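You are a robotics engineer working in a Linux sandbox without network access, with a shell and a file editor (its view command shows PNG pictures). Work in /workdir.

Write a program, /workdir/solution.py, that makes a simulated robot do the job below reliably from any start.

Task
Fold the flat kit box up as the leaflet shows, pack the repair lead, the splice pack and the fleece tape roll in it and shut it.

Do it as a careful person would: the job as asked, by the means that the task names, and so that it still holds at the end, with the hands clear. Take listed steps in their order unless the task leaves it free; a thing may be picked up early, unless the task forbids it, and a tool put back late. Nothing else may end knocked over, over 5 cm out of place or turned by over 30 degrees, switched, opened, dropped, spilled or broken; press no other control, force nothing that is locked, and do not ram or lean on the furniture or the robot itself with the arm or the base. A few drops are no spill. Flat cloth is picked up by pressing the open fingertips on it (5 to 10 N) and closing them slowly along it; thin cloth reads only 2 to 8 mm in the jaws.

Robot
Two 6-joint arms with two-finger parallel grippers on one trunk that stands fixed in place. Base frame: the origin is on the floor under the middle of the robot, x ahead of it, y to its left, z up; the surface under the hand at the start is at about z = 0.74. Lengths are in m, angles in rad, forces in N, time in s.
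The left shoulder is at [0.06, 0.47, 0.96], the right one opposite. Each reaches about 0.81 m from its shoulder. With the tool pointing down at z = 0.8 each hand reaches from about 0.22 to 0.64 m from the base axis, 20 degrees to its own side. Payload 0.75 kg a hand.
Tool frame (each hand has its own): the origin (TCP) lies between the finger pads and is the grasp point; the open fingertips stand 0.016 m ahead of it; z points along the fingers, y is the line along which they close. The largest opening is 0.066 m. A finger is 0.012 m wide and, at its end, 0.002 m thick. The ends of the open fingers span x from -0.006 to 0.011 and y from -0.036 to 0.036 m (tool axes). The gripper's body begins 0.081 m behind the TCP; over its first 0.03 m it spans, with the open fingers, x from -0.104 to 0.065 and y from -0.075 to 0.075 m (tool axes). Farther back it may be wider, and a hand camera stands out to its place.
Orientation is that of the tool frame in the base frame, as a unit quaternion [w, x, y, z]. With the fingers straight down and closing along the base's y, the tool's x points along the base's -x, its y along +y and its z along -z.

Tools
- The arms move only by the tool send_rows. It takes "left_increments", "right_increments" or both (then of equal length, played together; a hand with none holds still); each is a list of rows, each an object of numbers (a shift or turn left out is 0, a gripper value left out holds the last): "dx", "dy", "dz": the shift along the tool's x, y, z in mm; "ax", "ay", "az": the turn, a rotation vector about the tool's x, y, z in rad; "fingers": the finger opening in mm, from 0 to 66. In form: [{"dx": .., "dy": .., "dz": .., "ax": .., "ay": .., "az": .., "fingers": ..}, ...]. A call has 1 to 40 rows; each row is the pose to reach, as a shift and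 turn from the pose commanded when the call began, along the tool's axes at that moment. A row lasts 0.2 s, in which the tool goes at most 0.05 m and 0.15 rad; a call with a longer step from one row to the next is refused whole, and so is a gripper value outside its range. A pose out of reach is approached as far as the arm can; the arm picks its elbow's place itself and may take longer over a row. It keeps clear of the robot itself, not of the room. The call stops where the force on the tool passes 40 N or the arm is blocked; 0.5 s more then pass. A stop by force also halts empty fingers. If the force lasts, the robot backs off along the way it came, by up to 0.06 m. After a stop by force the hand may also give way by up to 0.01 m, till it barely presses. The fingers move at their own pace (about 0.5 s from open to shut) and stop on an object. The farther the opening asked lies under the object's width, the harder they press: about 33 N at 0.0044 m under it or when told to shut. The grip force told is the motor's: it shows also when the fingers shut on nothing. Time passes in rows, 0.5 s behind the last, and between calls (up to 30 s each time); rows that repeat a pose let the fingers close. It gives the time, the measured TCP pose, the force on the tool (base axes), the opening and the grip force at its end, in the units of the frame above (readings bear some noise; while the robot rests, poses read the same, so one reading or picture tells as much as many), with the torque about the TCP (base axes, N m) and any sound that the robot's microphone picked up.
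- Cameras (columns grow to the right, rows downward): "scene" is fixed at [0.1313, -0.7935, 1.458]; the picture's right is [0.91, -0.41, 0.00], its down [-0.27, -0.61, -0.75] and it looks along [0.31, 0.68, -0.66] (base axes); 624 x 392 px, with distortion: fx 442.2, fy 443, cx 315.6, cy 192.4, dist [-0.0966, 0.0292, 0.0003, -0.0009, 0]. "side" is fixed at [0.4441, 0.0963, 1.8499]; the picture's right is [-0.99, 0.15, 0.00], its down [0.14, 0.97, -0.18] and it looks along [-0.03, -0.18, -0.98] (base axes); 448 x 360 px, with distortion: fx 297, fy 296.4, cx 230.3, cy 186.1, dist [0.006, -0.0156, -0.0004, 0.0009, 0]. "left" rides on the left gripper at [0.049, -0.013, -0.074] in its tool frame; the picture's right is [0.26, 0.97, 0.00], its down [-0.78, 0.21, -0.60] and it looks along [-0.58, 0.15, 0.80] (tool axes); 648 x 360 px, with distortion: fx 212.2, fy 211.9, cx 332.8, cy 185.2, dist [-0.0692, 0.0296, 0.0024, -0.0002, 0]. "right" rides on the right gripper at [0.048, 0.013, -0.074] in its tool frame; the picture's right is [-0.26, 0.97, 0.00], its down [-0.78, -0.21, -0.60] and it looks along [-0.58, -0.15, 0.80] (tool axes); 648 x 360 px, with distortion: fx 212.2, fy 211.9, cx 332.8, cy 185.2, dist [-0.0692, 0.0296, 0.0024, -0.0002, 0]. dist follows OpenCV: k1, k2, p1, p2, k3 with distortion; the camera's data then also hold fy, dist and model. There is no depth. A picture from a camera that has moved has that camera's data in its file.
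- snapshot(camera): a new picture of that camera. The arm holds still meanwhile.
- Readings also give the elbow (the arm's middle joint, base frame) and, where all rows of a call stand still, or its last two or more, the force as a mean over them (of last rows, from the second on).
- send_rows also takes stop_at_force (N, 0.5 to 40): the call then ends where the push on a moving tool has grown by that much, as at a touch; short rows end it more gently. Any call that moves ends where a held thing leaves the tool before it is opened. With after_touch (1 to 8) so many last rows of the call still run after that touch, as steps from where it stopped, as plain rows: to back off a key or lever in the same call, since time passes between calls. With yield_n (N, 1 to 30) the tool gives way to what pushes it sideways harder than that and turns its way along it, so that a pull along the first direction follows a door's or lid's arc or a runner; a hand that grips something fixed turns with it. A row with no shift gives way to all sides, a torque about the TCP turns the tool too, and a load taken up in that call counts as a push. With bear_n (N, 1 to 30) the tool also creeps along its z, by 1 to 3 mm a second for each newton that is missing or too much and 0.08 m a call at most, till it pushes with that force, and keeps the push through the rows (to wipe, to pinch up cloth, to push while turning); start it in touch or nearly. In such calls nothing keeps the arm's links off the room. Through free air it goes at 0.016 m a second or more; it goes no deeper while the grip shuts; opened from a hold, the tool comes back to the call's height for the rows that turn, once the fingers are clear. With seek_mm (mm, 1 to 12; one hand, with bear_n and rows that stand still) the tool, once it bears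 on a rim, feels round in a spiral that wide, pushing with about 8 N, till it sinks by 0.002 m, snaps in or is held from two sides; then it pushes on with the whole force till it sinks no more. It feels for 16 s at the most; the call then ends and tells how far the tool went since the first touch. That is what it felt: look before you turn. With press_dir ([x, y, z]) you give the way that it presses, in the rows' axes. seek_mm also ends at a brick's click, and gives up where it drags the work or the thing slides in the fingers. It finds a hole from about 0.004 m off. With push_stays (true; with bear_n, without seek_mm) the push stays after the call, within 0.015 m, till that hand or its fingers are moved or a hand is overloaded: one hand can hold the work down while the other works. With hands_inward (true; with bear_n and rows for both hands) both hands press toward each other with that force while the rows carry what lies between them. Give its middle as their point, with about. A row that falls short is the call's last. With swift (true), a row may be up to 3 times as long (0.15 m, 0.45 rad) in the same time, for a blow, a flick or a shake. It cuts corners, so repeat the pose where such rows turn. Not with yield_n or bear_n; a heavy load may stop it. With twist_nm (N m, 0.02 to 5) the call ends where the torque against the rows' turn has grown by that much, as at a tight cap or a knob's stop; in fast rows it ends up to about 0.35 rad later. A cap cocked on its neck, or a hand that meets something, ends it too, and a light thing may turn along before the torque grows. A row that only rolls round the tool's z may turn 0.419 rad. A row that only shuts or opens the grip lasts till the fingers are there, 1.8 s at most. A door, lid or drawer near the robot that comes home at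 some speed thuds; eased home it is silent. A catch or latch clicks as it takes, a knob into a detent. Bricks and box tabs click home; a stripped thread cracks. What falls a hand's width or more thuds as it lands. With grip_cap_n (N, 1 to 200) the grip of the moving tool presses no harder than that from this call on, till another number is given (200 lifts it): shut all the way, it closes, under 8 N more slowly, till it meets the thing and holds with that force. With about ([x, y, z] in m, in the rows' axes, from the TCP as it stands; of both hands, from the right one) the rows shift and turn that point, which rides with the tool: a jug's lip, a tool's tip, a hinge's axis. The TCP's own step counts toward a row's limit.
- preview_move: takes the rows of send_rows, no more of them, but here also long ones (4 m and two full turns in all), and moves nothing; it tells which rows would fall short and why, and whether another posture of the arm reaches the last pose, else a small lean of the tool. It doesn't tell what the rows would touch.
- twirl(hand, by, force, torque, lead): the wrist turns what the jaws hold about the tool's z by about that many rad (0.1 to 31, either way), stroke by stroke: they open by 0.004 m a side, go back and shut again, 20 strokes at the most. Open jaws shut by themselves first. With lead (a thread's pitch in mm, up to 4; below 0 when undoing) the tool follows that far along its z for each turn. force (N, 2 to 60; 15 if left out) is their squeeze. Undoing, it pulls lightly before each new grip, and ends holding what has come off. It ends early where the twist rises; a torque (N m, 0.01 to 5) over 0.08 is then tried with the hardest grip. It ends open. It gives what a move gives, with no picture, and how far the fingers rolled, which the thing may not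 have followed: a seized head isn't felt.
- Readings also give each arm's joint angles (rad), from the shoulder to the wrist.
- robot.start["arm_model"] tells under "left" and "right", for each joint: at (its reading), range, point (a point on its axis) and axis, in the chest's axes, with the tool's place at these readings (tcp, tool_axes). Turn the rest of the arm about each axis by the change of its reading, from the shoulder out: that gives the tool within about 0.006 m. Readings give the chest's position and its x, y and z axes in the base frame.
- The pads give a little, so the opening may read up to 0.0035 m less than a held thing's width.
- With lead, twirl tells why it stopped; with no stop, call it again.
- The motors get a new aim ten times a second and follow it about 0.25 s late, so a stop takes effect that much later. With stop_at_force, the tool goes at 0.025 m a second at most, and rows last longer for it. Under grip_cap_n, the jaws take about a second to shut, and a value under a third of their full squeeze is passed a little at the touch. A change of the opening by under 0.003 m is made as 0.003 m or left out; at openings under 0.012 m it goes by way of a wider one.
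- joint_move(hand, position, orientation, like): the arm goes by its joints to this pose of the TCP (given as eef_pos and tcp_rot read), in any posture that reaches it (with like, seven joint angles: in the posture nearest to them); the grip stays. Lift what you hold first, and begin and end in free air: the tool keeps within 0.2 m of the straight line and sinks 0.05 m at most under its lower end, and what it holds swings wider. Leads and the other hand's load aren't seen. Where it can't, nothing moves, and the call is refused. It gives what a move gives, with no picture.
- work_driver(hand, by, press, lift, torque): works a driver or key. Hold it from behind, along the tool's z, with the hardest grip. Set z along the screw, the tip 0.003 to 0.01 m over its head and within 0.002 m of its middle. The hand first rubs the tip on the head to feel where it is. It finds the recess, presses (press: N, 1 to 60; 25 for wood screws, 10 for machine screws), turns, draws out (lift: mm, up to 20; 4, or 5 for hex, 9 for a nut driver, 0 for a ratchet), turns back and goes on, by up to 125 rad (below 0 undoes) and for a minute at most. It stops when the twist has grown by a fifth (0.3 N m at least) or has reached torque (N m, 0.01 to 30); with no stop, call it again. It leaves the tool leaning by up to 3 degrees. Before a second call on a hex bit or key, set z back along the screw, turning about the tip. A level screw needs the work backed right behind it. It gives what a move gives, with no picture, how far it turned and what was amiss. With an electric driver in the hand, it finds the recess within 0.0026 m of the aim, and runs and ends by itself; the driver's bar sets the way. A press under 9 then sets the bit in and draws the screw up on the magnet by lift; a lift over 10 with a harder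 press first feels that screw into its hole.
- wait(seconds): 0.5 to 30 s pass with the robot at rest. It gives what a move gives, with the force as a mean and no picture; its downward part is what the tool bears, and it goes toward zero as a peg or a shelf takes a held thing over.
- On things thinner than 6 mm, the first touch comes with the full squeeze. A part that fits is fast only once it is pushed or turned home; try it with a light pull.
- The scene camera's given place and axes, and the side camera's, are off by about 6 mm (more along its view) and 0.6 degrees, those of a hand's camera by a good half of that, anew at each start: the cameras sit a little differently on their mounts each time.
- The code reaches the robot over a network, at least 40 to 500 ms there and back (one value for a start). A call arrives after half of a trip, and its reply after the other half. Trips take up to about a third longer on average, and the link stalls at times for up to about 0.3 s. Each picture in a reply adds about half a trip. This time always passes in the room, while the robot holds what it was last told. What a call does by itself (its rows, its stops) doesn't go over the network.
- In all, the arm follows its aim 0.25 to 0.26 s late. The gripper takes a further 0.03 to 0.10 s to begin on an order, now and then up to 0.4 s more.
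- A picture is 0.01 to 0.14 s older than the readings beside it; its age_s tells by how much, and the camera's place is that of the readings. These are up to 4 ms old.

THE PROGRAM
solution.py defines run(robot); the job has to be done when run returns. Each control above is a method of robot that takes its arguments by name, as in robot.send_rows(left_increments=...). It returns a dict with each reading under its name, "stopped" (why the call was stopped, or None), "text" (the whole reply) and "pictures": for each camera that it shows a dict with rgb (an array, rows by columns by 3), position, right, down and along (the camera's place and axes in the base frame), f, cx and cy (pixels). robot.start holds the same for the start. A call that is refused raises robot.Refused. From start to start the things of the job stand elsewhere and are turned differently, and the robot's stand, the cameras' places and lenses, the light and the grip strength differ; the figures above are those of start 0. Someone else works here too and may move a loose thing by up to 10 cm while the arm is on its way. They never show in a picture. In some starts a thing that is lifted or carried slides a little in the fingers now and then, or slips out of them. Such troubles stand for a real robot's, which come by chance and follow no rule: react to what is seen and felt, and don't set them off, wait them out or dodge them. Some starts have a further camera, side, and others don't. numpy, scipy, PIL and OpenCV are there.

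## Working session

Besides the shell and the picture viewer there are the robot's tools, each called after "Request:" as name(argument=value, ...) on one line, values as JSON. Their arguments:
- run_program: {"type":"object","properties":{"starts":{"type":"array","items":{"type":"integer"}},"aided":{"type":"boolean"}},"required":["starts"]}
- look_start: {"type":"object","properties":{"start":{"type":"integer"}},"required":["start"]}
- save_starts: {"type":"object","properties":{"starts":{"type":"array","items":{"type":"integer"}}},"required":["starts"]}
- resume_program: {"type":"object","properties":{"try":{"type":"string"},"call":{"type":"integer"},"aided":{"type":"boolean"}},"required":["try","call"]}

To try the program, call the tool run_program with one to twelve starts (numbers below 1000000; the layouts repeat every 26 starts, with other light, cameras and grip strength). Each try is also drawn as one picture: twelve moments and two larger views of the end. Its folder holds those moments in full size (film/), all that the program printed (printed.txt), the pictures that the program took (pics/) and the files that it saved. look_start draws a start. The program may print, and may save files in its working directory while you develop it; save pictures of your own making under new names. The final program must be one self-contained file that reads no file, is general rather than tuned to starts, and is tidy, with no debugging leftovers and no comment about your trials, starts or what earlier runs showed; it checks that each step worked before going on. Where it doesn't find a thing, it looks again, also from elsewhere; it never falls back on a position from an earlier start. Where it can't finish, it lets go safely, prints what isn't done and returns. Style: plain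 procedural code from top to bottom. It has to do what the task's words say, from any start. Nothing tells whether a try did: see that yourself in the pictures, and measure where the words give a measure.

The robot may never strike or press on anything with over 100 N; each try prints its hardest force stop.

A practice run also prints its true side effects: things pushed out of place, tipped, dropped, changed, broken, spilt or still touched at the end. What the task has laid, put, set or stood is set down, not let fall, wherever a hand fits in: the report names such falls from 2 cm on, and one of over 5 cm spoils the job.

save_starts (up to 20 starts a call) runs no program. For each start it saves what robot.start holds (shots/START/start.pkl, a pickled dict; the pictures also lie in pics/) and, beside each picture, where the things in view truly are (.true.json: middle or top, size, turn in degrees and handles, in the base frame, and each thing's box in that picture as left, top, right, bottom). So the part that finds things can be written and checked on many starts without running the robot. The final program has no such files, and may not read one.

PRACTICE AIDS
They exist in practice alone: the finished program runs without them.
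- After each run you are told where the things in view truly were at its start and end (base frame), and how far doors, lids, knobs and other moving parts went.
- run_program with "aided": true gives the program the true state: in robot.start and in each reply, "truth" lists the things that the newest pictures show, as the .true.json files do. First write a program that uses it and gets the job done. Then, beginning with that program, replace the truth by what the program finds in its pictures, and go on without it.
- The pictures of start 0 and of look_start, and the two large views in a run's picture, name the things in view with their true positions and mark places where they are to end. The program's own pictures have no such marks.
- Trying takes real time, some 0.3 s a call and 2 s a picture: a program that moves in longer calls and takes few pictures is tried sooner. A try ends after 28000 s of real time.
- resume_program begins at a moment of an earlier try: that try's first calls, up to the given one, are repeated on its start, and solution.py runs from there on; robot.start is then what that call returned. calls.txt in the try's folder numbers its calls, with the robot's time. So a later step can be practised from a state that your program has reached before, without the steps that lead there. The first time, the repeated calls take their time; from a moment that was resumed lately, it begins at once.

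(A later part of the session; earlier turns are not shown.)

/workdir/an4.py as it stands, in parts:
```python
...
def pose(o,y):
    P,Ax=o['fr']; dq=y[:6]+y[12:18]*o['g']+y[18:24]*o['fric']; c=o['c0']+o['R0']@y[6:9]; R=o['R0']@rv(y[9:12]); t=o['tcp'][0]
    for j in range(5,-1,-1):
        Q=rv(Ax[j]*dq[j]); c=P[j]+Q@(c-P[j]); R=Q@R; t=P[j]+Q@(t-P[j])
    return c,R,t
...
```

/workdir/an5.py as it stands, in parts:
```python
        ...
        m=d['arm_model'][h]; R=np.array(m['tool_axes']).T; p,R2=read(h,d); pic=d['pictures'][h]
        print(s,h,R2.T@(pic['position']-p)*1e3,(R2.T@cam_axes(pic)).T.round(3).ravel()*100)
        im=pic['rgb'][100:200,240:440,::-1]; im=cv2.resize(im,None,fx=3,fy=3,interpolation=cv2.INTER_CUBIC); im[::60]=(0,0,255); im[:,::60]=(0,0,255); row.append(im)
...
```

View /workdir/v/a.jpg

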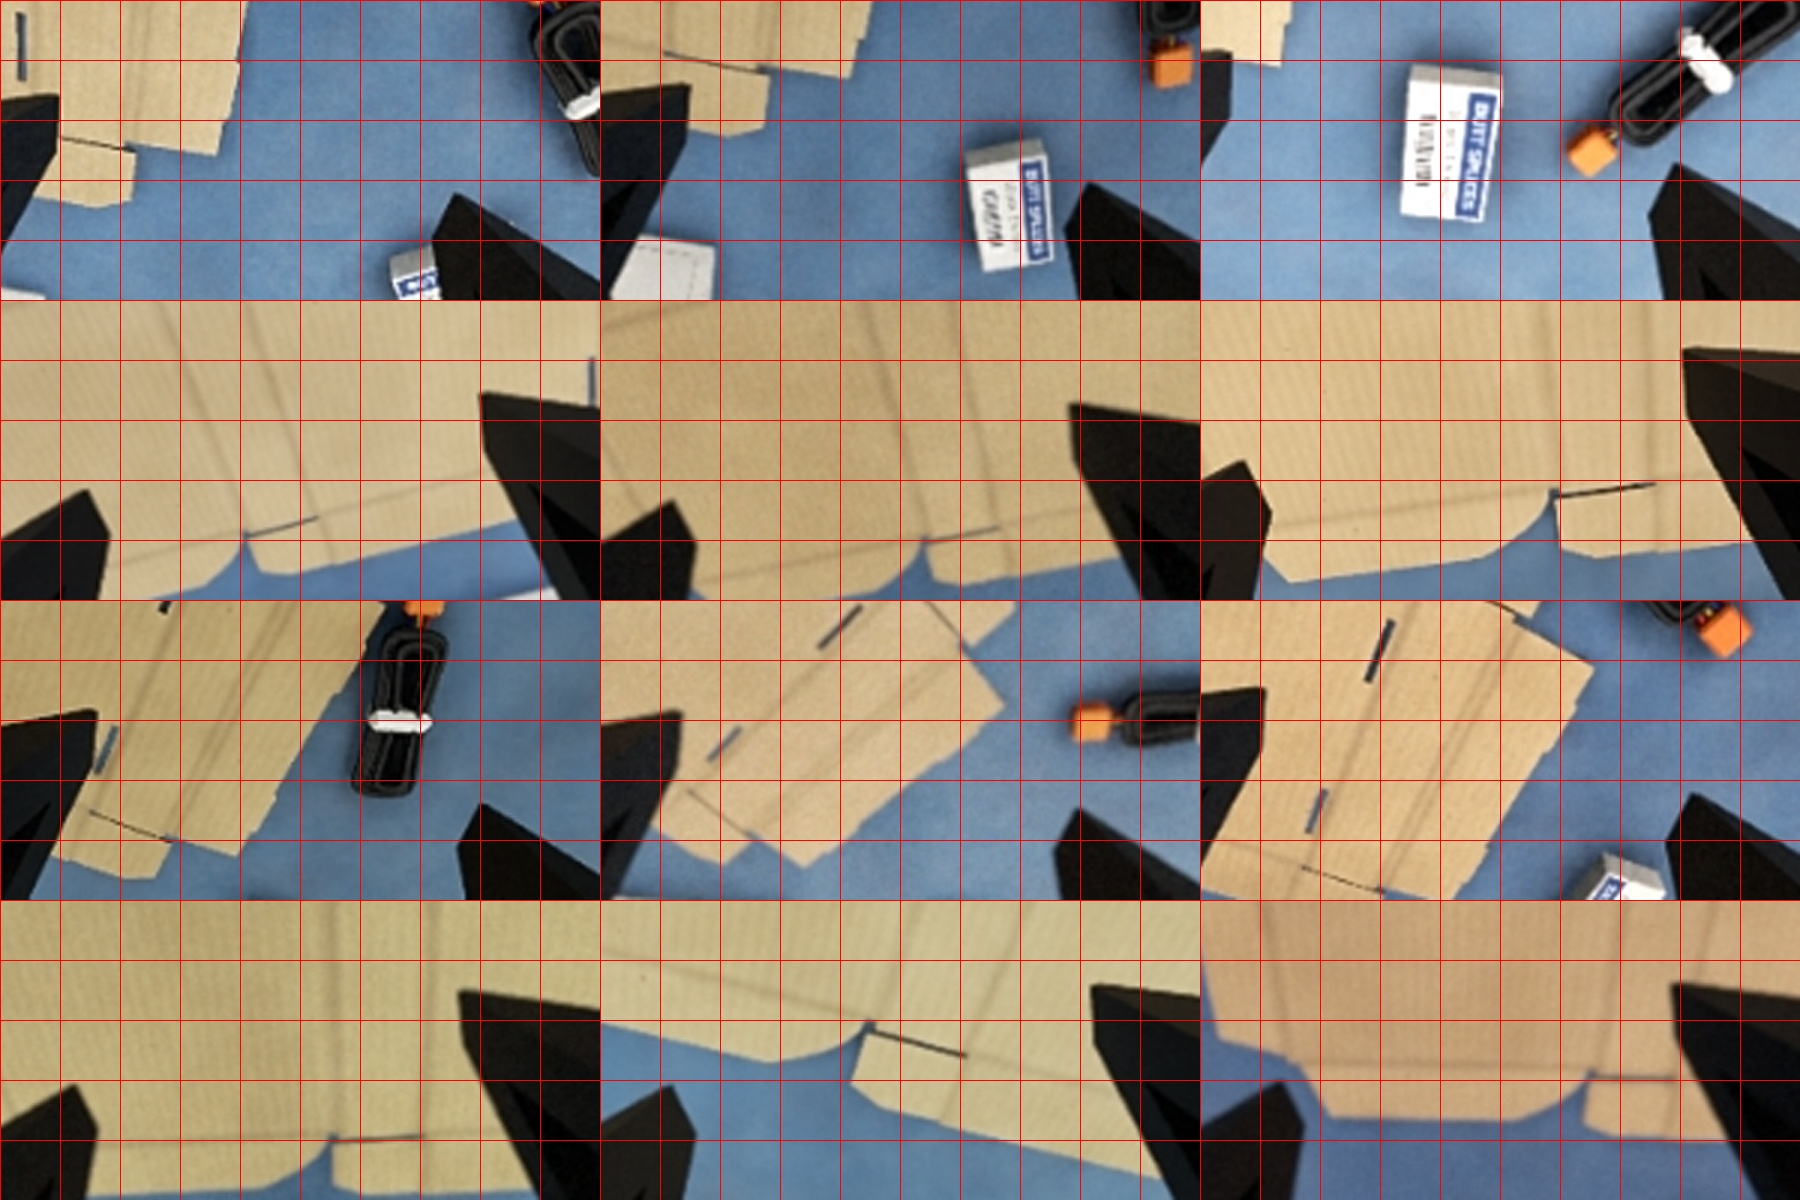

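```bash
cd /workdir
cat > src/geo.py <<'E'
import pickle, time
import cv2
import numpy as np
from scipy import ndimage as ndi
from scipy.spatial.transform import Rotation as Rot

HANDS = ('left', 'right')
SIGN = {'left': -1.0, 'right': 1.0}
SHOULDER = {'left': np.array([0.06, 0.47, 0.96]), 'right': np.array([0.06, -0.47, 0.96])}
TABLE = 0.74
CARD = 0.003
W = {}
LOG = []
np.set_printoptions(suppress=True, linewidth=200, precision=2)


def vec(*a):
    return np.array(a, float)


def unit(v):
    return np.asarray(v, float) / np.linalg.norm(v)


def rv(v):
    return cv2.Rodrigues(np.asarray(v, float))[0]


def rx(a):
    return rv([a, 0, 0])


def ry(a):
    return rv([0, a, 0])


def rz(a):
    return rv([0, 0, a])


def rotvec(R):
    return Rot.from_matrix(R).as_rotvec()


def fk(h, q):
    s = SIGN[h]
    upper = rz(s * q[0]) @ ry(q[1])
    fore = upper @ ry(q[2])
    wrist = fore @ rz(s * q[3]) @ ry(q[4])
    return SHOULDER[h] + upper @ [0.06, 0, 0.3] + fore[:, 2] * 0.3 + wrist[:, 2] * 0.1997, wrist @ rz(s * q[5])


def ik(h, p, R):
    s = SIGN[h]
    w = p - R[:, 2] * 0.1997 - SHOULDER[h]
    upper, knee = np.hypot(0.06, 0.3), np.arctan2(0.06, 0.3)
    heading = np.arctan2(w[1], w[0])
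    bend = np.arccos(np.clip((w @ w - upper ** 2 - 0.09) / (0.6 * upper), -1, 1))
    lean = np.arctan2(np.hypot(w[0], w[1]), w[2]) - np.arctan2(0.3 * np.sin(bend), upper + 0.3 * np.cos(bend))
    M = (rz(heading) @ ry(lean + bend)).T @ R
    return vec(s * heading, lean - knee, bend + knee, s * np.arctan2(M[1, 2], M[0, 2]),
               np.arccos(np.clip(M[2, 2], -1, 1)), s * np.arctan2(M[2, 1], -M[2, 0]))


def stretch(h, p, R):
    return np.linalg.norm(p - R[:, 2] * 0.1997 - SHOULDER[h])


def read(h, r=None):
    r = r or W['now']
    q = r[h + '_tcp_rot']
    return np.array(r[h + '_eef_pos']), Rot.from_quat([q[1], q[2], q[3], q[0]]).as_matrix()


def read_joints(h, r=None):
    return np.array((r or W['now'])[h + '_joint angles'])[[0, 1, 3, 4, 5, 6]]


def project(pic, q):
    z = np.maximum(q[..., 2], 1e-3)
    x, y = q[..., 0] / z, q[..., 1] / z
    k1, k2, p1, p2, k3 = pic['dist']
    r2 = np.minimum(x * x + y * y, 6)
    g = 1 + r2 * (k1 + r2 * (k2 + r2 * k3))
    return np.stack([pic['f'] * (x * g + 2 * p1 * x * y + p2 * (r2 + 2 * x * x)) + pic['cx'],
                     pic['fy'] * (y * g + p1 * (r2 + 2 * y * y) + 2 * p2 * x * y) + pic['cy']], -1)


def unproject(pic, uv):
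    K = np.array([[pic['f'], 0, pic['cx']], [0, pic['fy'], pic['cy']], [0, 0, 1]])
    xy = cv2.undistortPointsIter(np.reshape(uv, (-1, 1, 2)).astype(float), K, np.array(pic['dist'], float),
                                 None, None, (3, 30, 1e-9)).reshape(-1, 2)
    return np.c_[xy, np.ones(len(xy))]


def in_view(pic, q, uv, border=3):
    rows, cols = pic['rgb'].shape[:2]
    return ((q[..., 2] > 0.02) & (np.hypot(q[..., 0], q[..., 1]) < 2.3 * q[..., 2]) & (uv[..., 0] > border)
            & (uv[..., 0] < cols - 1 - border) & (uv[..., 1] > border) & (uv[..., 1] < rows - 1 - border))


def sample(image, uv):
    uv = uv.astype(np.float32)
    return cv2.remap(image, uv[..., 0], uv[..., 1], cv2.INTER_LINEAR, borderMode=cv2.BORDER_REPLICATE)
E
cat > src/cal.py <<'E'
HALF = [(0, -201.7), (38, -201.7), (39.5, -204.7), (71, -204.7), (72.5, -201.7), (96.2, -201.7), (99, -156.2),
        (99, -149.5), (102.5, -149.5), (102.5, -101.5), (104.5, -101.5), (104.5, -157.2), (137.9, -157.2),
        (147.9, -138.1), (147.9, -98.2), (149.9, -98.2), (149.9, 98.2), (147.9, 98.2), (147.9, 136.1),
        (137.9, 155.5), (104.5, 155.5), (104.5, 101.5), (102.5, 101.5), (102.5, 149.7), (98.5, 149.7), (98.5, 157.7),
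        (111.2, 162.9), (122.7, 175.1), (137.3, 200.7), (137.3, 322.4), (98.2, 338.1), (98.2, 343.3), (93, 343.3),
        (80.8, 384.7), (0, 384.7)]
OUTLINE = np.array(HALF + [(-x, y) for x, y in HALF[-2:0:-1]]) / 1e3
HAND_SPREAD = np.r_[0.02, 0.006, 0.006, 0.035, 0.035, 0.035, 0.003, 0.003, 0.005, [0.005] * 3]
FIXED_SPREAD = np.r_[0.006, 0.006, 0.012, [0.01] * 3]


def outline_samples():
    points, normals = [], []
    for a, b in zip(OUTLINE, np.roll(OUTLINE, -1, 0)):
        length = np.linalg.norm(b - a)
        if length < 0.008 or (0.1 < abs(a[0]) < 0.106 and a[0] == b[0]):
            continue
        t = (b - a) / length
        for s in np.linspace(0.002, length - 0.002, max(2, int(length / 0.005))):
            points.append([*(a + t * s), CARD])
            normals.append([t[1], -t[0], 0])
    return np.array(points), np.array(normals)


def prepare(pic, name, r):
    u, _, vt = np.linalg.svd(np.array([pic['right'], pic['down'], pic['along']], float).T)
    pic = dict(pic, name=name, told=(np.array(pic['position'], float), u @ vt))
    if name in HANDS:
        pic['q'] = read_joints(name, r)
    rgb = cv2.GaussianBlur(pic['rgb'].astype(np.float32), (0, 0), 0.6)
    pic['red'] = rgb[..., 0].copy()
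    pic['warm'] = (rgb[..., 0] - rgb[..., 2]) / (rgb[..., 0] + rgb[..., 2] + 30)
    return pic


def camera(pic, cal=None):
    name = pic['name']
    cal = W['cal'][name] if cal is None else cal
    c, R = pic['told']
    c, R = c + R @ cal[-6:-3], R @ rv(cal[-3:])
    if name in HANDS:
        (p0, R0), (p1, R1) = fk(name, pic['q']), fk(name, pic['q'] + cal[:6])
        c, R = p1 + R1 @ R0.T @ (c - p0), R1 @ R0.T @ R
    return c, R


def placed(box, points):
    return points @ rz(box[2]).T + [box[0], box[1], TABLE]


def find_blank(pics):
    step = 0.005
    X, Y = np.meshgrid(np.arange(-0.1, 1.0, step), np.arange(-0.8, 0.8, step))
    grid = np.stack([X, Y, 0 * X + TABLE], -1)
    votes = np.zeros(X.shape, np.float32)
    for pic in pics:
        c, R = camera(pic)
        q = (grid - c) @ R
        uv = project(pic, q)
        warm, red = sample(pic['warm'], uv), sample(pic['red'], uv)
        votes += in_view(pic, q, uv) * (1.0 * ((warm > 0.1) & (red > 90)) - (warm < -0.12))
    best = (-1e9, None)
    for yaw in np.radians(np.arange(0, 360, 2)):
        shape = np.zeros((181, 181), np.uint8)
        corners = (OUTLINE - [0, 0.09]) @ rz(yaw)[:2, :2].T / step + 90
        cv2.fillPoly(shape, [np.round(corners * 16).astype(np.int32)], 1, shift=4)
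        pattern = 3.0 * shape - 2.0 * cv2.dilate(shape, np.ones((9, 9)))
        score = cv2.matchTemplate(votes, pattern.astype(np.float32), cv2.TM_CCORR) / shape.sum()
        i, j = np.unravel_index(score.argmax(), score.shape)
        if score[i, j] > best[0]:
            best = (score[i, j], vec(X[i + 90, j + 90] + 0.09 * np.sin(yaw), Y[i + 90, j + 90] - 0.09 * np.cos(yaw), yaw))
    return best[1] if best[0] > 0.3 else None


def edge_targets(pic, cam, points, normals, reach):
    c, R = cam
    q = (points - c) @ R
    uv = project(pic, q)
    along = project(pic, (points + np.cross([0, 0, 1e-3], normals) - c) @ R) - uv
    n = along[:, ::-1] * [1, -1] / (np.linalg.norm(along, axis=1)[:, None] + 1e-9)
    n *= np.sign(((project(pic, (points + normals * 1e-3 - c) @ R) - uv) * n).sum(1))[:, None]
    s = np.arange(-reach - 4, reach + 4.01, 0.5)
    line = uv[:, None] + n[:, None] * s[None, :, None]
    warm, red = sample(pic['warm'], line), sample(pic['red'], line)
    drop = (red[:, 6:-10] - red[:, 10:-6]) * (warm[:, :-16] > 0.07) * (warm[:, 16:] < -0.04)
    s = s[8:-8]
    k = np.argmax(drop * (1 - 0.3 * np.abs(s) / reach), 1)
    i = np.arange(len(k))
    ok = in_view(pic, q, uv, 5) & (drop[i, k] > 12) & (k > 0) & (k < len(s) - 1)
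    k = np.clip(k, 1, len(s) - 2)
    a, b, d = drop[i, k - 1], drop[i, k], drop[i, k + 1]
    shift = s[k] + 0.5 * np.clip(0.5 * (a - d) / np.minimum(a - 2 * b + d, -1e-6), -1, 1)
    return ok, uv + n * shift[:, None], n


def calibrate(pics, reaches):
    names = list(W['cal'])
    spread = np.concatenate([[0.05, 0.05, 0.2]] + [HAND_SPREAD if n in HANDS else FIXED_SPREAD for n in names])
    ends = 3 + np.cumsum([0] + [len(W['cal'][n]) for n in names])
    x = np.concatenate([W['box']] + [W['cal'][n] for n in names])
    mean = np.r_[x[:3], np.zeros(len(x) - 3)]
    points, normals = outline_samples()
    for reach in reaches:
        A, b, misses = np.diag(spread ** -2.0), (mean - x) / spread ** 2, []
        for pic in pics:
            k = names.index(pic['name'])
            own = np.r_[0:3, ends[k]:ends[k + 1]]
            span = reach if pic['name'] in HANDS else max(3, reach / 3)
            ok, target, n = edge_targets(pic, camera(pic, x[own][3:]), placed(x, points), normals @ rz(x[2]).T, span)
            if ok.sum() < 20:
                continue

            def miss(y):
                c, R = camera(pic, y[3:])
                return ((project(pic, (placed(y, points[ok]) - c) @ R) - target[ok]) * n[ok]).sum(1)
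            r = miss(x[own])
            J = np.stack([miss(x[own] + e * 1e-5) - r for e in np.eye(len(own))], 1) * 1e5
            w = 1 / (1 + (r / max(0.6, span / 5)) ** 2) / max(2, span / 2) ** 2
            A[np.ix_(own, own)] += J.T @ (J * w[:, None])
            b[own] -= J.T @ (w * r)
            misses.append((pic['name'], int(ok.sum()), round(float(np.median(np.abs(r))), 2)))
        x = x + np.linalg.solve(A, b)
    W['box'] = x[:3]
    W['cal'] = {n: x[ends[k]:ends[k + 1]] for k, n in enumerate(names)}
    W['calcov'] = np.linalg.inv(A)
    return misses
E
cat > an6.py <<'E'
exec(open('src/geo.py').read()); exec(open('src/cal.py').read())
import json
for s in range(26):
    d=pickle.load(open(f'shots/{s}/start.pkl','rb'))
    pics=[prepare(p,n,d) for n,p in d['pictures'].items() if n!='side']
    W['cal']={p['name']:np.zeros(12 if p['name'] in HANDS else 6) for p in pics}
    t=time.time(); b=find_blank(pics); W['box']=b
    T={t['name']:t for c in ('scene','side') for t in json.load(open(f'shots/{s}/pics/000_{c}.true.json'))['things']}['flat kit box']
    tr=np.r_[T['centre'][:2],np.radians(T['yaw'])]
    m=calibrate(pics,(30,25,20,12,8,5,4,3,3))
    f=lambda b: np.r_[(b-tr)[:2]*1e3,(np.degrees(b[2]-tr[2])+180)%360-180]
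    print(s,f(b),f(W['box']),m,round(time.time()-t,1))
E
python3 an6.py
```

```text
0 [17. -1. -1.] [12.69  1.17 -0.01] [('scene', 321, 0.07), ('right', 245, 0.07), ('left', 104, 0.1)] 0.5
1 [ 14.77 -11.67  -4.  ] [ 8.46 -5.16 -0.24] [('scene', 268, 0.09), ('right', 163, 0.09), ('left', 148, 0.15)] 0.5
2 [-0.31  2.32 -1.  ] [ 6.69 -3.93 -0.35] [('scene', 214, 0.08), ('right', 128, 0.13), ('left', 171, 0.09)] 0.5
3 [ 4.77 -9.67  0.  ] [3.67 5.07 0.11] [('scene', 286, 0.11), ('right', 153, 0.1), ('left', 146, 0.1)] 0.5
4 [ 7.28  6.78 -2.  ] [-3.34  3.6  -0.15] [('scene', 225, 0.09), ('right', 169, 0.07), ('left', 74, 0.15)] 0.5
5 [-15.28   2.78   1.  ] [-4.49  1.48  0.05] [('scene', 316, 0.06), ('right', 245, 0.06), ('left', 113, 0.15)] 0.5
6 [16.14 -3.05  0.  ] [-2.63  0.75 -0.47] [('scene', 296, 0.08), ('right', 129, 0.14), ('left', 52, 0.14)] 0.5
7 [ 1.47  3.12 -1.  ] [ 0.24  1.66 -0.03] [('scene', 317, 0.07), ('right', 241, 0.08), ('left', 68, 0.43)] 0.5
8 [ 0.9  -6.81  0.  ] [ 1.52 -0.36  0.15] [('scene', 225, 0.1), ('right', 180, 0.06), ('left', 65, 0.09)] 0.5
9 [-5.28 -9.22  0.  ] [ 1.5  -2.33  0.21] [('scene', 172, 0.09), ('right', 173, 0.07), ('left', 103, 0.14)] 0.5
10 [12.53 -1.12  3.  ] [-3.56 -0.27 -0.8 ] [('scene', 310, 0.07), ('right', 238, 0.08), ('left', 196, 0.09)] 0.5
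11 [ 3.71 12.45 -3.  ] [-2.65  4.94 -0.08] [('scene', 181, 0.08), ('right', 218, 0.09), ('left', 147, 0.22)] 0.5
12 [10.71 20.45 -1.  ] [ 2.66 -2.64 -0.23] [('scene', 222, 0.11), ('right', 114, 0.09), ('left', 104, 0.07)] 0.5
13 [-2.72  0.78  1.  ] [ 1.96 -1.47  0.46] [('scene', 318, 0.08), ('right', 242, 0.07), ('left', 253, 0.07)] 0.5
14 [-1.23  4.33  0.  ] [ 0.08 -1.86 -0.15] [('scene', 242, 0.07), ('right', 253, 0.1), ('left', 133, 0.19)] 0.5
15 [ 5.86 -1.05  0.  ] [0.82 7.55 0.83] [('scene', 258, 0.07), ('right', 231, 0.07), ('left', 99, 0.1)] 0.5
16 [11.71  4.03 -1.  ] [ 0.04 -2.61 -0.06] [('scene', 238, 0.08), ('right', 97, 0.14), ('left', 128, 0.36)] 0.5
17 [ -20.28 -175.78 -178.  ] [ -19.37 -185.26 -178.75] [('scene', 163, 0.42), ('right', 134, 1.2), ('left', 93, 0.81)] 0.5
18 [23.45 -0.11  0.  ] [ 2.04 -3.49  0.55] [('scene', 149, 0.15), ('right', 95, 0.09), ('left', 146, 0.14)] 0.5
19 [7.25 0.47 3.  ] [-0.63  4.06 -0.  ] [('scene', 261, 0.07), ('right', 230, 0.12), ('left', 150, 0.07)] 0.4
20 [-0.23 -7.33 -1.  ] [-2.01 -4.21 -0.62] [('scene', 208, 0.07), ('right', 136, 0.08), ('left', 112, 0.11)] 0.5
21 [16.28 -3.22  0.  ] [ 7.08 -3.72  0.37] [('scene', 321, 0.08), ('right', 248, 0.07), ('left', 89, 0.11)] 0.4
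22 [-19.71  -1.97   1.  ] [-4.21 -0.81 -0.03] [('scene', 304, 0.1), ('right', 196, 0.08), ('left', 59, 0.14)] 0.5
23 [9.77 1.33 1.  ] [ 5.25  0.78 -0.14] [('scene', 236, 0.07), ('right', 125, 0.13), ('left', 95, 0.08)] 0.4
24 [-2.  6.  0.] [ 1.92  1.31 -0.27] [('scene', 261, 0.07), ('right', 201, 0.07), ('left', 70, 0.08)] 0.5
25 [8.78 0.57 0.  ] [0.53 5.16 0.26] [('scene', 246, 0.07), ('right', 146, 0.1), ('left', 157, 0.13)] 0.5
```

```bash
cd /workdir; cat > src/mot0.py <<'E'
def say(*a):
    print(*a)


def slim(r):
    return {k: v for k, v in r.items() if k not in ('pictures', 'arm_model')}


def snap(name):
    r = W['robot'].snapshot(camera=name)
    W['calls'] += 1
    if 'truth' in r:
        W['truth'] = {t['name'].replace('flat kit box ', ''): t for t in r['truth']}
    LOG.append(('snap', name, r['pictures'][name], slim(W['now']), r.get('truth'), W['calls'], W.get('tag')))
    return prepare(r['pictures'][name], name, W['now'])


def aim(z, y):
    z = unit(z)
    x = unit(np.cross(y, z))
    return np.c_[x, np.cross(z, x), z]


def send(paths, **options):
    count = max(len(p) for p in paths.values())
    for first in range(0, count, 40):
        args, ends = {}, {}
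        for h, path in paths.items():
            p0, R0 = W['cmd'][h]
            rows = []
            for j in range(first, min(count, first + 40)):
                p, R, fingers = path[min(j, len(path) - 1)]
                row = dict(zip(('dx', 'dy', 'dz', 'ax', 'ay', 'az'), map(float, np.r_[R0.T @ (p - p0) * 1e3, rotvec(R0.T @ R)])))
                if fingers is not None:
                    row['fingers'] = float(fingers)
                rows.append(row)
            args[h + '_increments'], ends[h] = rows, (p, R)
        r = W['now'] = W['robot'].send_rows(**args, **options)
        W['calls'] += 1
        W['cmd'].update(ends)
        LOG.append(('move', dict(W['cmd']), slim(r), options, W['calls']))
        extra = [l for l in r['text'].split('\n') if not l.startswith(('left_', 'right_', 'clock', 'chest', 'left joints', 'right joints'))]
        if extra or r['stopped']:
            print('  call', W['calls'], 'stopped', r['stopped'], extra)
        if r['stopped']:
            for h in paths:
                W['cmd'][h] = read(h)
            break
    return r


def line(a, b, step=0.035, turn=0.12):
    w = rotvec(b[1] @ a[1].T)
    n = int(max(np.linalg.norm(b[0] - a[0]) / step, np.linalg.norm(w) / turn)) + 1
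    return [(a[0] + (b[0] - a[0]) * t, rv(w * t) @ a[1]) for t in np.arange(1, n + 1) / n]


def raw(goals, fingers=None, step=0.035, **options):
    return send({h: [(p, R, fingers) for p, R in line(W['cmd'][h], g, step)] for h, g in goals.items()}, **options)


def true_pose(h):
    q = read_joints(h)
    p, R = fk(h, q + W['cal'][h][:6])
    return p + read(h)[0] - fk(h, q)[0], R


def begin(robot):
    W['robot'], W['now'], W['calls'] = robot, robot.start, 0
    W['cmd'] = {h: read(h) for h in HANDS}
    W['cal'] = {n: np.zeros(12 if n in HANDS else 6) for n in robot.start['pictures']}
    LOG.append(('start', robot.start))


def save():
    pickle.dump(LOG, open('log.pkl', 'wb'))
E
cat > src/e2.py <<'E'
def run(robot):
    begin(robot)
    pics=[prepare(p,n,robot.start) for n,p in robot.start['pictures'].items()]
    W['box']=find_blank(pics); calibrate(pics,(30,25,20,12,8,5,4,3,3))
    for x,y,z,yaw,lx,ly in [(0.36,0.2,0.92,1.5,0,0),(0.46,0.16,0.88,2.2,0.2,0.3),(0.36,0.16,0.86,0.6,-0.3,0.1),(0.40,0.2,0.90,1.5,0.5,0.3),(0.40,0.16,0.85,1.5,-0.5,0.0)]:
        g={}
        for h in HANDS:
            s=SIGN[h]; g[h]=(vec(x,-s*y,z),rz(s*yaw)@ry(-ly)@rx(s*lx)@np.diag([-1.,1,-1]))
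        raw(g); pics+=[snap(h) for h in HANDS]
    print(calibrate(pics,(20,12,8,5,4,3,3))); print(W['box'])
    LOG.append(('cal',dict(W['cal']),W['box']))
    # finger close-ups
    D=np.diag([-1.,1,-1])
    raw({'left':(vec(0.40,0.10,0.87),rz(-np.pi/2)@ry(-0.75)@D),'right':(vec(0.38,-0.05,0.87),rz(np.pi/2)@D)})
    for yaw in (np.pi/2,np.pi/4,0,-np.pi/4,-np.pi/2):
        raw({'right':(vec(0.40,-0.03,0.83),rz(yaw)@D)}); snap('left')
    send({'right':[(*W['cmd']['right'],0)]*3}); snap('left'); snap('right')
    raw({'left':(vec(0.36,0.25,0.95),rz(-np.pi/2)@D)})
    # friction and stiffness
    R=rz(0.8)@D; p=vec(0.40,-0.10,0.80); raw({'right':(p,R)}); LOG.append(('mark','fric'))
    for ax in range(3):
        for d in (1,1,1,1,1,-1,-1,-1,-1,-1,-1,-1,-1,-1,-1,1,1,1,1,1):
            p=p+np.eye(3)[ax]*d*0.005; raw({'right':(p,R)})
    LOG.append(('mark','press'))
    p=vec(0.40,-0.10,0.775); raw({'right':(p,R)})
    for d in [-1]*14+[1]*14:
        p=p+vec(0,0,d*0.004); raw({'right':(p,R)})
    save()
E
cat src/geo.py src/cal.py src/mot0.py src/e2.py > solution.py
```

```text
(no output)
```

Request:
run_program(starts=[0], aided=true)

```text
start 0: the program ran to its end; ended at 147 s after 120 calls; force stops 1, the hardest at 40 N; side effects: none; picture: runs/005_start0/film.png
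truly, at the start (base frame, m): flat kit box middle [0.423, -0.054, 0.741], turned -179.0 degrees; repair lead middle [0.415, 0.324, 0.75], turned -129.0 degrees; flat kit box inside top [0.423, -0.056, 0.743], turned -179.0 degrees; splice pack middle [0.558, 0.316, 0.751], turned 127.0 degrees; fleece tape roll middle [0.518, -0.493, 0.749], turned 78.0 degrees; flat kit box inner wall middle [0.42, 0.126, 0.741], turned to 0.0 degrees (shut 90.0, open 0.0); flat kit box wall top middle [0.42, 0.099, 0.741], turned to -0.0 degrees (shut 90.0, open 0.0); flat kit box front wall middle [0.421, 0.072, 0.741], turned to -0.0 degrees (shut 90.0, open 0.0); flat kit box right front ear middle [0.295, 0.071, 0.741], turned to -0.0 degrees (shut 90.0, open 0.0); flat kit box left front ear middle [0.546, 0.076, 0.741], turned to -0.0 degrees (shut 90.0, open 0.0); flat kit box right back ear middle [0.3, -0.182, 0.741], turned to 0.0 degrees (shut 90.0, open 0.0); flat kit box right side middle [0.297, -0.057, 0.741], turned to 0.0 degrees (shut 90.0, open 0.0); flat kit box back wall middle [0.426, -0.18, 0.741], turned to -0.0 degrees (shut 90.0, open 0.0); flat kit box right lid wing middle [0.312, -0.306, 0.741], turned to 0.0 degrees (shut 90.0, open 0.0); flat kit box left side middle [0.549, -0.052, 0.741], turned to 0.0 degrees (shut 90.0, open 0.0); flat kit box lid middle [0.428, -0.3, 0.741], turned to 0.0 degrees (shut 90.0, open 0.0)
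truly, at the end (base frame, m): flat kit box middle [0.431, -0.045, 0.741], turned -179.0 degrees; repair lead middle [0.415, 0.324, 0.75], turned -129.0 degrees; flat kit box inside top [0.431, -0.047, 0.743], turned -179.0 degrees; splice pack middle [0.558, 0.316, 0.751], turned 127.0 degrees; fleece tape roll middle [0.518, -0.493, 0.749], turned 78.0 degrees; flat kit box back wall middle [0.433, -0.171, 0.741], turned to -0.0 degrees (shut 90.0, open 0.0); flat kit box right side middle [0.305, -0.047, 0.742], turned to 0.1 degrees (shut 90.0, open 0.0); flat kit box right back ear middle [0.308, -0.173, 0.742], turned to 0.1 degrees (shut 90.0, open 0.0); flat kit box left side middle [0.556, -0.043, 0.742], turned to 0.1 degrees (shut 90.0, open 0.0); flat kit box front wall middle [0.428, 0.081, 0.742], turned to 0.1 degrees (shut 90.0, open 0.0); flat kit box left back ear middle [0.558, -0.168, 0.742], turned to 0.1 degrees (shut 90.0, open 0.0); flat kit box right front ear middle [0.303, 0.08, 0.742], turned to 0.0 degrees (shut 90.0, open 0.0); flat kit box wall top middle [0.428, 0.108, 0.742], turned to -0.0 degrees (shut 90.0, open 0.0); flat kit box lid middle [0.435, -0.291, 0.741], turned to 0.0 degrees (shut 90.0, open 0.0); flat kit box inner wall middle [0.427, 0.135, 0.742], turned to -0.0 degrees (shut 90.0, open 0.0); flat kit box left front ear middle [0.554, 0.085, 0.742], turned to 0.0 degrees (shut 90.0, open 0.0)
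truly, parts that move: flat kit box inner wall turns from 90 (shut) to 0 (open) degrees: 0 at the start, 0 to 0 on the way, -0 at the end; flat kit box wall top turns from 90 (shut) to 0 (open) degrees: -0 at the start, -0 to -0 on the way, -0 at the end; flat kit box front wall turns from 90 (shut) to 0 (open) degrees: -0 at the start, -0 to 0.1 on the way, 0.1 at the end; flat kit box right front ear turns from 90 (shut) to 0 (open) degrees: -0 at the start, -0 to -0 on the way, 0 at the end; flat kit box left front ear turns from 90 (shut) to 0 (open) degrees: -0 at the start, -0 to -0 on the way, 0 at the end; flat kit box right back ear turns from 90 (shut) to 0 (open) degrees: 0 at the start, 0 to 0.1 on the way, 0.1 at the end; flat kit box right side turns from 90 (shut) to 0 (open) degrees: 0 at the start, 0 to 0.1 on the way, 0.1 at the end; flat kit box back wall turns from 90 (shut) to 0 (open) degrees: -0 at the start, -0 to 0.1 on the way, -0 at the end
[('scene', 321, 0.06), ('right', 247, 0.11), ('left', 103, 0.11), ('side', 242, 0.08), ('left', 259, 0.08), ('right', 178, 0.14), ('left', 258, 0.11), ('right', 152, 0.09), ('left', 110, 0.1), ('right', 134, 0.1), ('left', 269, 0.08), ('right', 171, 0.09), ('left', 264, 0.09), ('right', 131, 0.07)]
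[ 0.43 -0.05  3.16]
  call 105 stopped stopped in row 1 (right hand): the force on the tool passed its limit at 40 N (the readings are from after the stop); the commanded pose is now the measured one ['stops so far: 1, the hardest at 40 N', 'stopped in row 1 (right hand): the force on the tool passed its limit at 40 N (the readings are from after the stop); the commanded pose is now the measured one']
  call 106 stopped None ['stops so far: 1, the hardest at 40 N']
  call 107 stopped None ['stops so far: 1, the hardest at 40 N']
  call 108 stopped None ['stops so far: 1, the hardest at 40 N']
  call 109 stopped None ['stops so far: 1, the hardest at 40 N']
  call 110 stopped None ['stops so far: 1, the hardest at 40 N']
  call 111 stopped None ['stops so far: 1, the hardest at 40 N']
  call 112 stopped None ['stops so far: 1, the hardest at 40 N']
  call 113 stopped None ['stops so far: 1, the hardest at 40 N']
  call 114 stopped None ['stops so far: 1, the hardest at 40 N']
  call 115 stopped None ['stops so far: 1, the hardest at 40 N']
  call 116 stopped None ['stops so far: 1, the hardest at 40 N']
  call 117 stopped None ['stops so far: 1, the hardest at 40 N']
  call 118 stopped None ['stops so far: 1, the hardest at 40 N']
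  call 119 stopped None ['stops so far: 1, the hardest at 40 N']
  call 120 stopped None ['stops so far: 1, the hardest at 40 N']
```

```bash
cd /workdir; cat > an7.py <<'E'
exec(open('src/geo.py').read())
L=pickle.load(open('runs/005_start0/log.pkl','rb')); on=False
for e in L:
    if e[0]=='cal': print({k:(np.degrees(v[:6]),v[-6:-3]*1e3) for k,v in e[1].items() if k in HANDS},e[2]*1e3)
    if e[0]=='mark': on=True; print(e[1])
    if on and e[0]=='move':
        c=e[1]['right']; r=e[2]; qc=ik('right',*c); q=read_joints('right',r)
        if e[4]<50 or e[4]>70: print(e[4],(c[0]*1e3).round(0),((read('right',r)[0]-c[0])*1e3).round(1),((q-qc)*1e3).round(0),r['right_wrist_force'])
ims=[e[2]['rgb'][::-1,::-1,::-1] for e in L if e[0]=='snap'][10:16]
ims=[cv2.resize((255*(i[0:300,170:490]/255.)**.6).astype(np.uint8),None,fx=2,fy=2,interpolation=cv2.INTER_CUBIC) for i in ims]
cv2.imwrite('v/a.jpg',np.vstack([np.hstack(ims[:3]),np.hstack(ims[3:])]))
E
python3 an7.py
```

```text
{'right': (array([ 0.68,  0.06,  0.12, -0.82, -3.58,  1.29]), array([-1.05, -0.77, -6.48])), 'left': (array([ 0.72,  0.1 , -0.4 , -2.76, -2.02,  0.79]), array([ 4.54, -0.62, -5.14]))} [ 432.45  -49.97 3163.04]
fric
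32 [ 405. -100.  800.] [ -4.5  -2.1 -12.1] [ 4. 26. -1.  2.  2.  1.] [-4.6, -2.9, -4.6]
33 [ 410. -100.  800.] [-3.5 -0.7 -6.7] [ 4. 15. -1.  2.  5.  3.] [-6.5, -5.5, -2.2]
34 [ 415. -100.  800.] [-2.6 -0.1 -1.8] [2. 4. 0. 2. 4. 3.] [-9.0, -8.9, -1.6]
35 [ 420. -100.  800.] [-1.3  1.   3.5] [ 2. -7.  2.  2.  3.  1.] [-13.0, -12.2, 1.3]
36 [ 425. -100.  800.] [-1.3  1.7  4.4] [ 4. -9. -1.  2.  4.  1.] [-12.5, -11.9, 1.1]
37 [ 420. -100.  800.] [2.6 1.1 3.2] [ -3.   3. -18.   2.  13.  -4.] [4.4, 4.7, 2.5]
38 [ 415. -100.  800.] [ 1. -1. -3.] [ -3.  14. -15.   2.  13.  -4.] [8.9, 8.0, 0.6]
39 [ 410. -100.  800.] [ 0.3 -2.4 -8.2] [ -5.  25. -15.   2.  12.  -4.] [11.0, 10.6, -3.3]
40 [ 405. -100.  800.] [ -0.3  -3.1 -12.8] [ -3.  34. -17.   2.  13.  -4.] [12.6, 12.9, -5.1]
41 [ 400. -100.  800.] [ -0.5  -2.4 -13.9] [ -4.  37. -20.   2.  13.  -5.] [13.3, 14.1, -5.6]
42 [ 395. -100.  800.] [ -1.1  -2.9 -14. ] [ -2.  38. -17.   2.  11.  -4.] [13.5, 13.0, -6.3]
43 [ 390. -100.  800.] [ -0.6  -2.8 -13.2] [ -2.  38. -18.   2.  13.  -4.] [12.7, 13.9, -5.3]
44 [ 385. -100.  800.] [ -0.9  -3.3 -13.1] [ -4.  35. -13.   2.  10.  -5.] [12.3, 12.6, -5.5]
45 [ 380. -100.  800.] [ -0.9  -3.3 -12.9] [ -3.  34. -15.  -0.  12.  -4.] [12.4, 13.5, -5.9]
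46 [ 375. -100.  800.] [ -0.4  -3.4 -13.1] [ -4.  35. -15.  -0.  10.  -5.] [11.7, 12.9, -6.1]
47 [ 380. -100.  800.] [ -5.4  -3.5 -12.9] [ 2. 25.  3. -0.  1.  1.] [-2.2, -1.4, -6.3]
48 [ 385. -100.  800.] [-3.7 -2.1 -7.9] [ 3. 16.  3. -0.  3.  1.] [-4.8, -4.3, -3.7]
49 [ 390. -100.  800.] [-2.4 -0.5 -3.1] [ 3.  6.  1. -0.  2.  2.] [-7.1, -7.7, -1.6]
71 [ 400. -100.  800.] [ 1.8 -1.4  3.9] [-4. -8. -0. -0.  3. -7.] [-10.5, -12.7, 1.9]
72 [ 400. -100.  805.] [ 0.5 -1.8 -0.8] [-4.  3. -2. -0.  4. -5.] [-8.7, -11.3, -0.3]
73 [ 400. -100.  810.] [-0.3 -2.6 -4.8] [-4. 11. -1. -0.  3. -5.] [-6.5, -7.8, -1.5]
74 [ 400. -100.  815.] [-1.3 -3.5 -9.4] [-2. 20. -1. -0.  2. -5.] [-4.7, -5.4, -3.2]
75 [ 400. -100.  820.] [ -2.4  -4.4 -13.5] [-2. 28.  1. -0.  3. -5.] [-1.5, -2.3, -6.2]
76 [ 400. -100.  825.] [ -2.9  -4.9 -17. ] [-2. 34. -1. -0.  3. -4.] [-0.1, -0.1, -7.1]
77 [ 400. -100.  820.] [ -2.8  -4.1 -11.3] [-2. 26. -4. -0. 14. -4.] [1.3, 0.7, -2.9]
78 [ 400. -100.  815.] [-0.9 -2.1 -6.2] [ -2.  18. -10.  -0.  11.  -4.] [2.5, 2.5, -0.5]
79 [ 400. -100.  810.] [ 0.7 -0.1 -1. ] [ -2.   9. -13.  -0.  12.  -4.] [4.1, 4.2, 1.4]
80 [ 400. -100.  805.] [1.9 1.2 4. ] [ -2.   1. -14.  -0.  13.  -4.] [0.9, 0.5, 3.4]
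81 [ 400. -100.  800.] [2.8 2.3 8.1] [ -2.  -8. -14.  -0.  13.  -4.] [2.2, 2.3, 4.7]
82 [ 400. -100.  795.] [2.9 2.2 7.8] [ -2.  -6. -15.  -0.  14.  -4.] [2.2, 2.2, 4.3]
83 [ 400. -100.  790.] [2.8 2.1 8. ] [ -2.  -8. -13.  -0.  12.  -4.] [0.8, 1.8, 5.1]
84 [ 400. -100.  785.] [2.9 2.4 7.4] [ -2.  -7. -13.  -0.  11.  -4.] [1.5, 2.0, 4.6]
85 [ 400. -100.  780.] [3.1 2.1 7.5] [ -2.  -7. -13.  -0.  11.  -4.] [2.6, 2.5, 4.8]
86 [ 400. -100.  775.] [2.9 2.3 7. ] [ -1.  -6. -14.  -0.  11.  -4.] [0.3, 0.1, 5.6]
87 [ 400. -100.  780.] [2.4 1.8 1.6] [ -1.   3. -13.  -0.   4.  -4.] [1.3, 1.1, 1.2]
88 [ 400. -100.  785.] [ 1.2  0.3 -3.5] [ -1.  12. -12.  -0.   3.  -4.] [4.7, 6.4, -1.9]
89 [ 400. -100.  790.] [-0.7 -1.3 -8.5] [-1. 21. -8. -0.  2. -4.] [6.5, 7.6, -4.4]
90 [ 400. -100.  795.] [ -2.   -3.1 -13.5] [-1. 30. -6. -0.  3. -4.] [1.9, 2.8, -5.4]
91 [ 400. -100.  800.] [ -3.4  -4.2 -16.6] [-1. 36. -4. -0.  4. -4.] [2.2, 2.5, -7.2]
press
92 [ 400. -100.  775.] [2.8 2.3 7.4] [ -1.  -8. -14.  -0.  11.  -4.] [1.7, 1.4, 4.7]
93 [ 400. -100.  771.] [2.7 2.  6.8] [ -1.  -7. -13.  -0.  12.  -4.] [-1.5, 0.3, 4.2]
94 [ 400. -100.  767.] [2.8 2.4 7.1] [ -1.  -8. -13.  -0.  12.  -4.] [0.5, 1.2, 4.3]
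95 [ 400. -100.  763.] [2.9 2.4 6.7] [ -1.  -7. -13.  -0.  11.  -4.] [1.5, 1.0, 5.1]
96 [ 400. -100.  759.] [3.2 2.4 7. ] [ -2.  -8. -11.  -0.   8.  -4.] [1.4, 1.9, 3.9]
97 [ 400. -100.  755.] [2.8 2.1 6.9] [ -1.  -7. -11.  -0.   9.  -4.] [0.5, 0.8, 5.0]
98 [ 400. -100.  751.] [2.2 1.5 7.2] [ -1.  -8. -11.  -0.  14.  -4.] [-2.5, -3.3, 5.9]
99 [ 400. -100.  747.] [ 2.7  2.  11.1] [ -1. -16. -10.  -0.  18.  -4.] [-2.6, -4.1, 11.7]
100 [ 400. -100.  743.] [ 3.6  2.8 14.9] [ -2. -24. -10.  -0.  18.  -4.] [-3.5, -4.9, 16.2]
101 [ 400. -100.  739.] [ 4.5  3.9 18.9] [ -2. -33.  -9.  -0.  21.  -4.] [-7.4, -8.1, 18.8]
102 [ 400. -100.  735.] [ 5.2  4.7 23.1] [ -2. -41.  -8.  -0.  21.  -4.] [-10.2, -11.5, 23.0]
103 [ 400. -100.  731.] [ 6.2  5.6 26.9] [ -2. -49.  -8.  -0.  26.  -4.] [-14.5, -14.5, 27.0]
104 [ 400. -100.  727.] [ 7.8  7.3 31.1] [ -2. -55. -10.  -0.  26.  -4.] [-12.2, -13.6, 28.8]
105 [ 400. -100.  723.] [ 9.4  9.  34.9] [ -2. -64. -10.  -0.  22.  -4.] [9.1, 8.7, -0.1]
106 [ 400. -100.  719.] [11.2 10.1 39.1] [ -2. -73.  -6.  -2.  19.  -4.] [-8.0, -9.2, 33.6]
107 [ 400. -100.  723.] [10.8 10.8 34.9] [ -2. -62. -12.  -0.  14.  -4.] [7.9, 9.0, -2.0]
108 [ 400. -100.  727.] [10.4 10.2 30.8] [ -2. -53. -14.  -0.  10.  -4.] [10.4, 11.2, -5.2]
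109 [ 400. -100.  731.] [ 9.2  8.8 26.9] [ -2. -45. -13.  -0.  12.  -4.] [11.0, 12.1, -7.9]
110 [ 400. -100.  735.] [ 8.3  8.1 26. ] [ -2. -43. -15.  -0.  14.  -4.] [10.3, 11.3, -8.1]
111 [ 400. -100.  739.] [ 8.3  8.1 26.3] [ -2. -46. -14.  -0.  12.  -4.] [11.7, 12.6, -7.9]
112 [ 400. -100.  743.] [ 8.   7.8 26. ] [ -2. -44. -14.  -0.  11.  -4.] [11.3, 10.6, -6.9]
113 [ 400. -100.  747.] [ 7.8  7.6 25.4] [ -2. -43. -14.  -0.  13.  -4.] [9.5, 10.8, -7.3]
114 [ 400. -100.  751.] [ 7.8  7.3 25.9] [ -1. -43. -15.  -0.  14.  -4.] [10.3, 10.4, -7.4]
115 [ 400. -100.  755.] [ 7.6  7.1 25.5] [ -1. -44. -13.  -0.  13.  -4.] [9.1, 9.6, -8.5]
116 [ 400. -100.  759.] [ 7.3  6.9 24.9] [ -1. -41. -13.  -0.  12.  -4.] [9.0, 10.7, -7.3]
117 [ 400. -100.  763.] [ 6.9  6.5 25. ] [ -1. -42. -13.  -0.  13.  -4.] [7.8, 8.8, -6.9]
118 [ 400. -100.  767.] [ 6.3  6.3 24.9] [ -1. -43. -13.  -0.  15.  -4.] [7.4, 8.1, -7.7]
119 [ 400. -100.  771.] [ 6.4  6.  24.6] [ -1. -42. -13.  -0.  12.  -4.] [8.0, 8.6, -6.6]
120 [ 400. -100.  775.] [ 6.   5.7 24.8] [ -1. -42. -10.  -0.  13.  -4.] [6.2, 6.9, -6.4]
```

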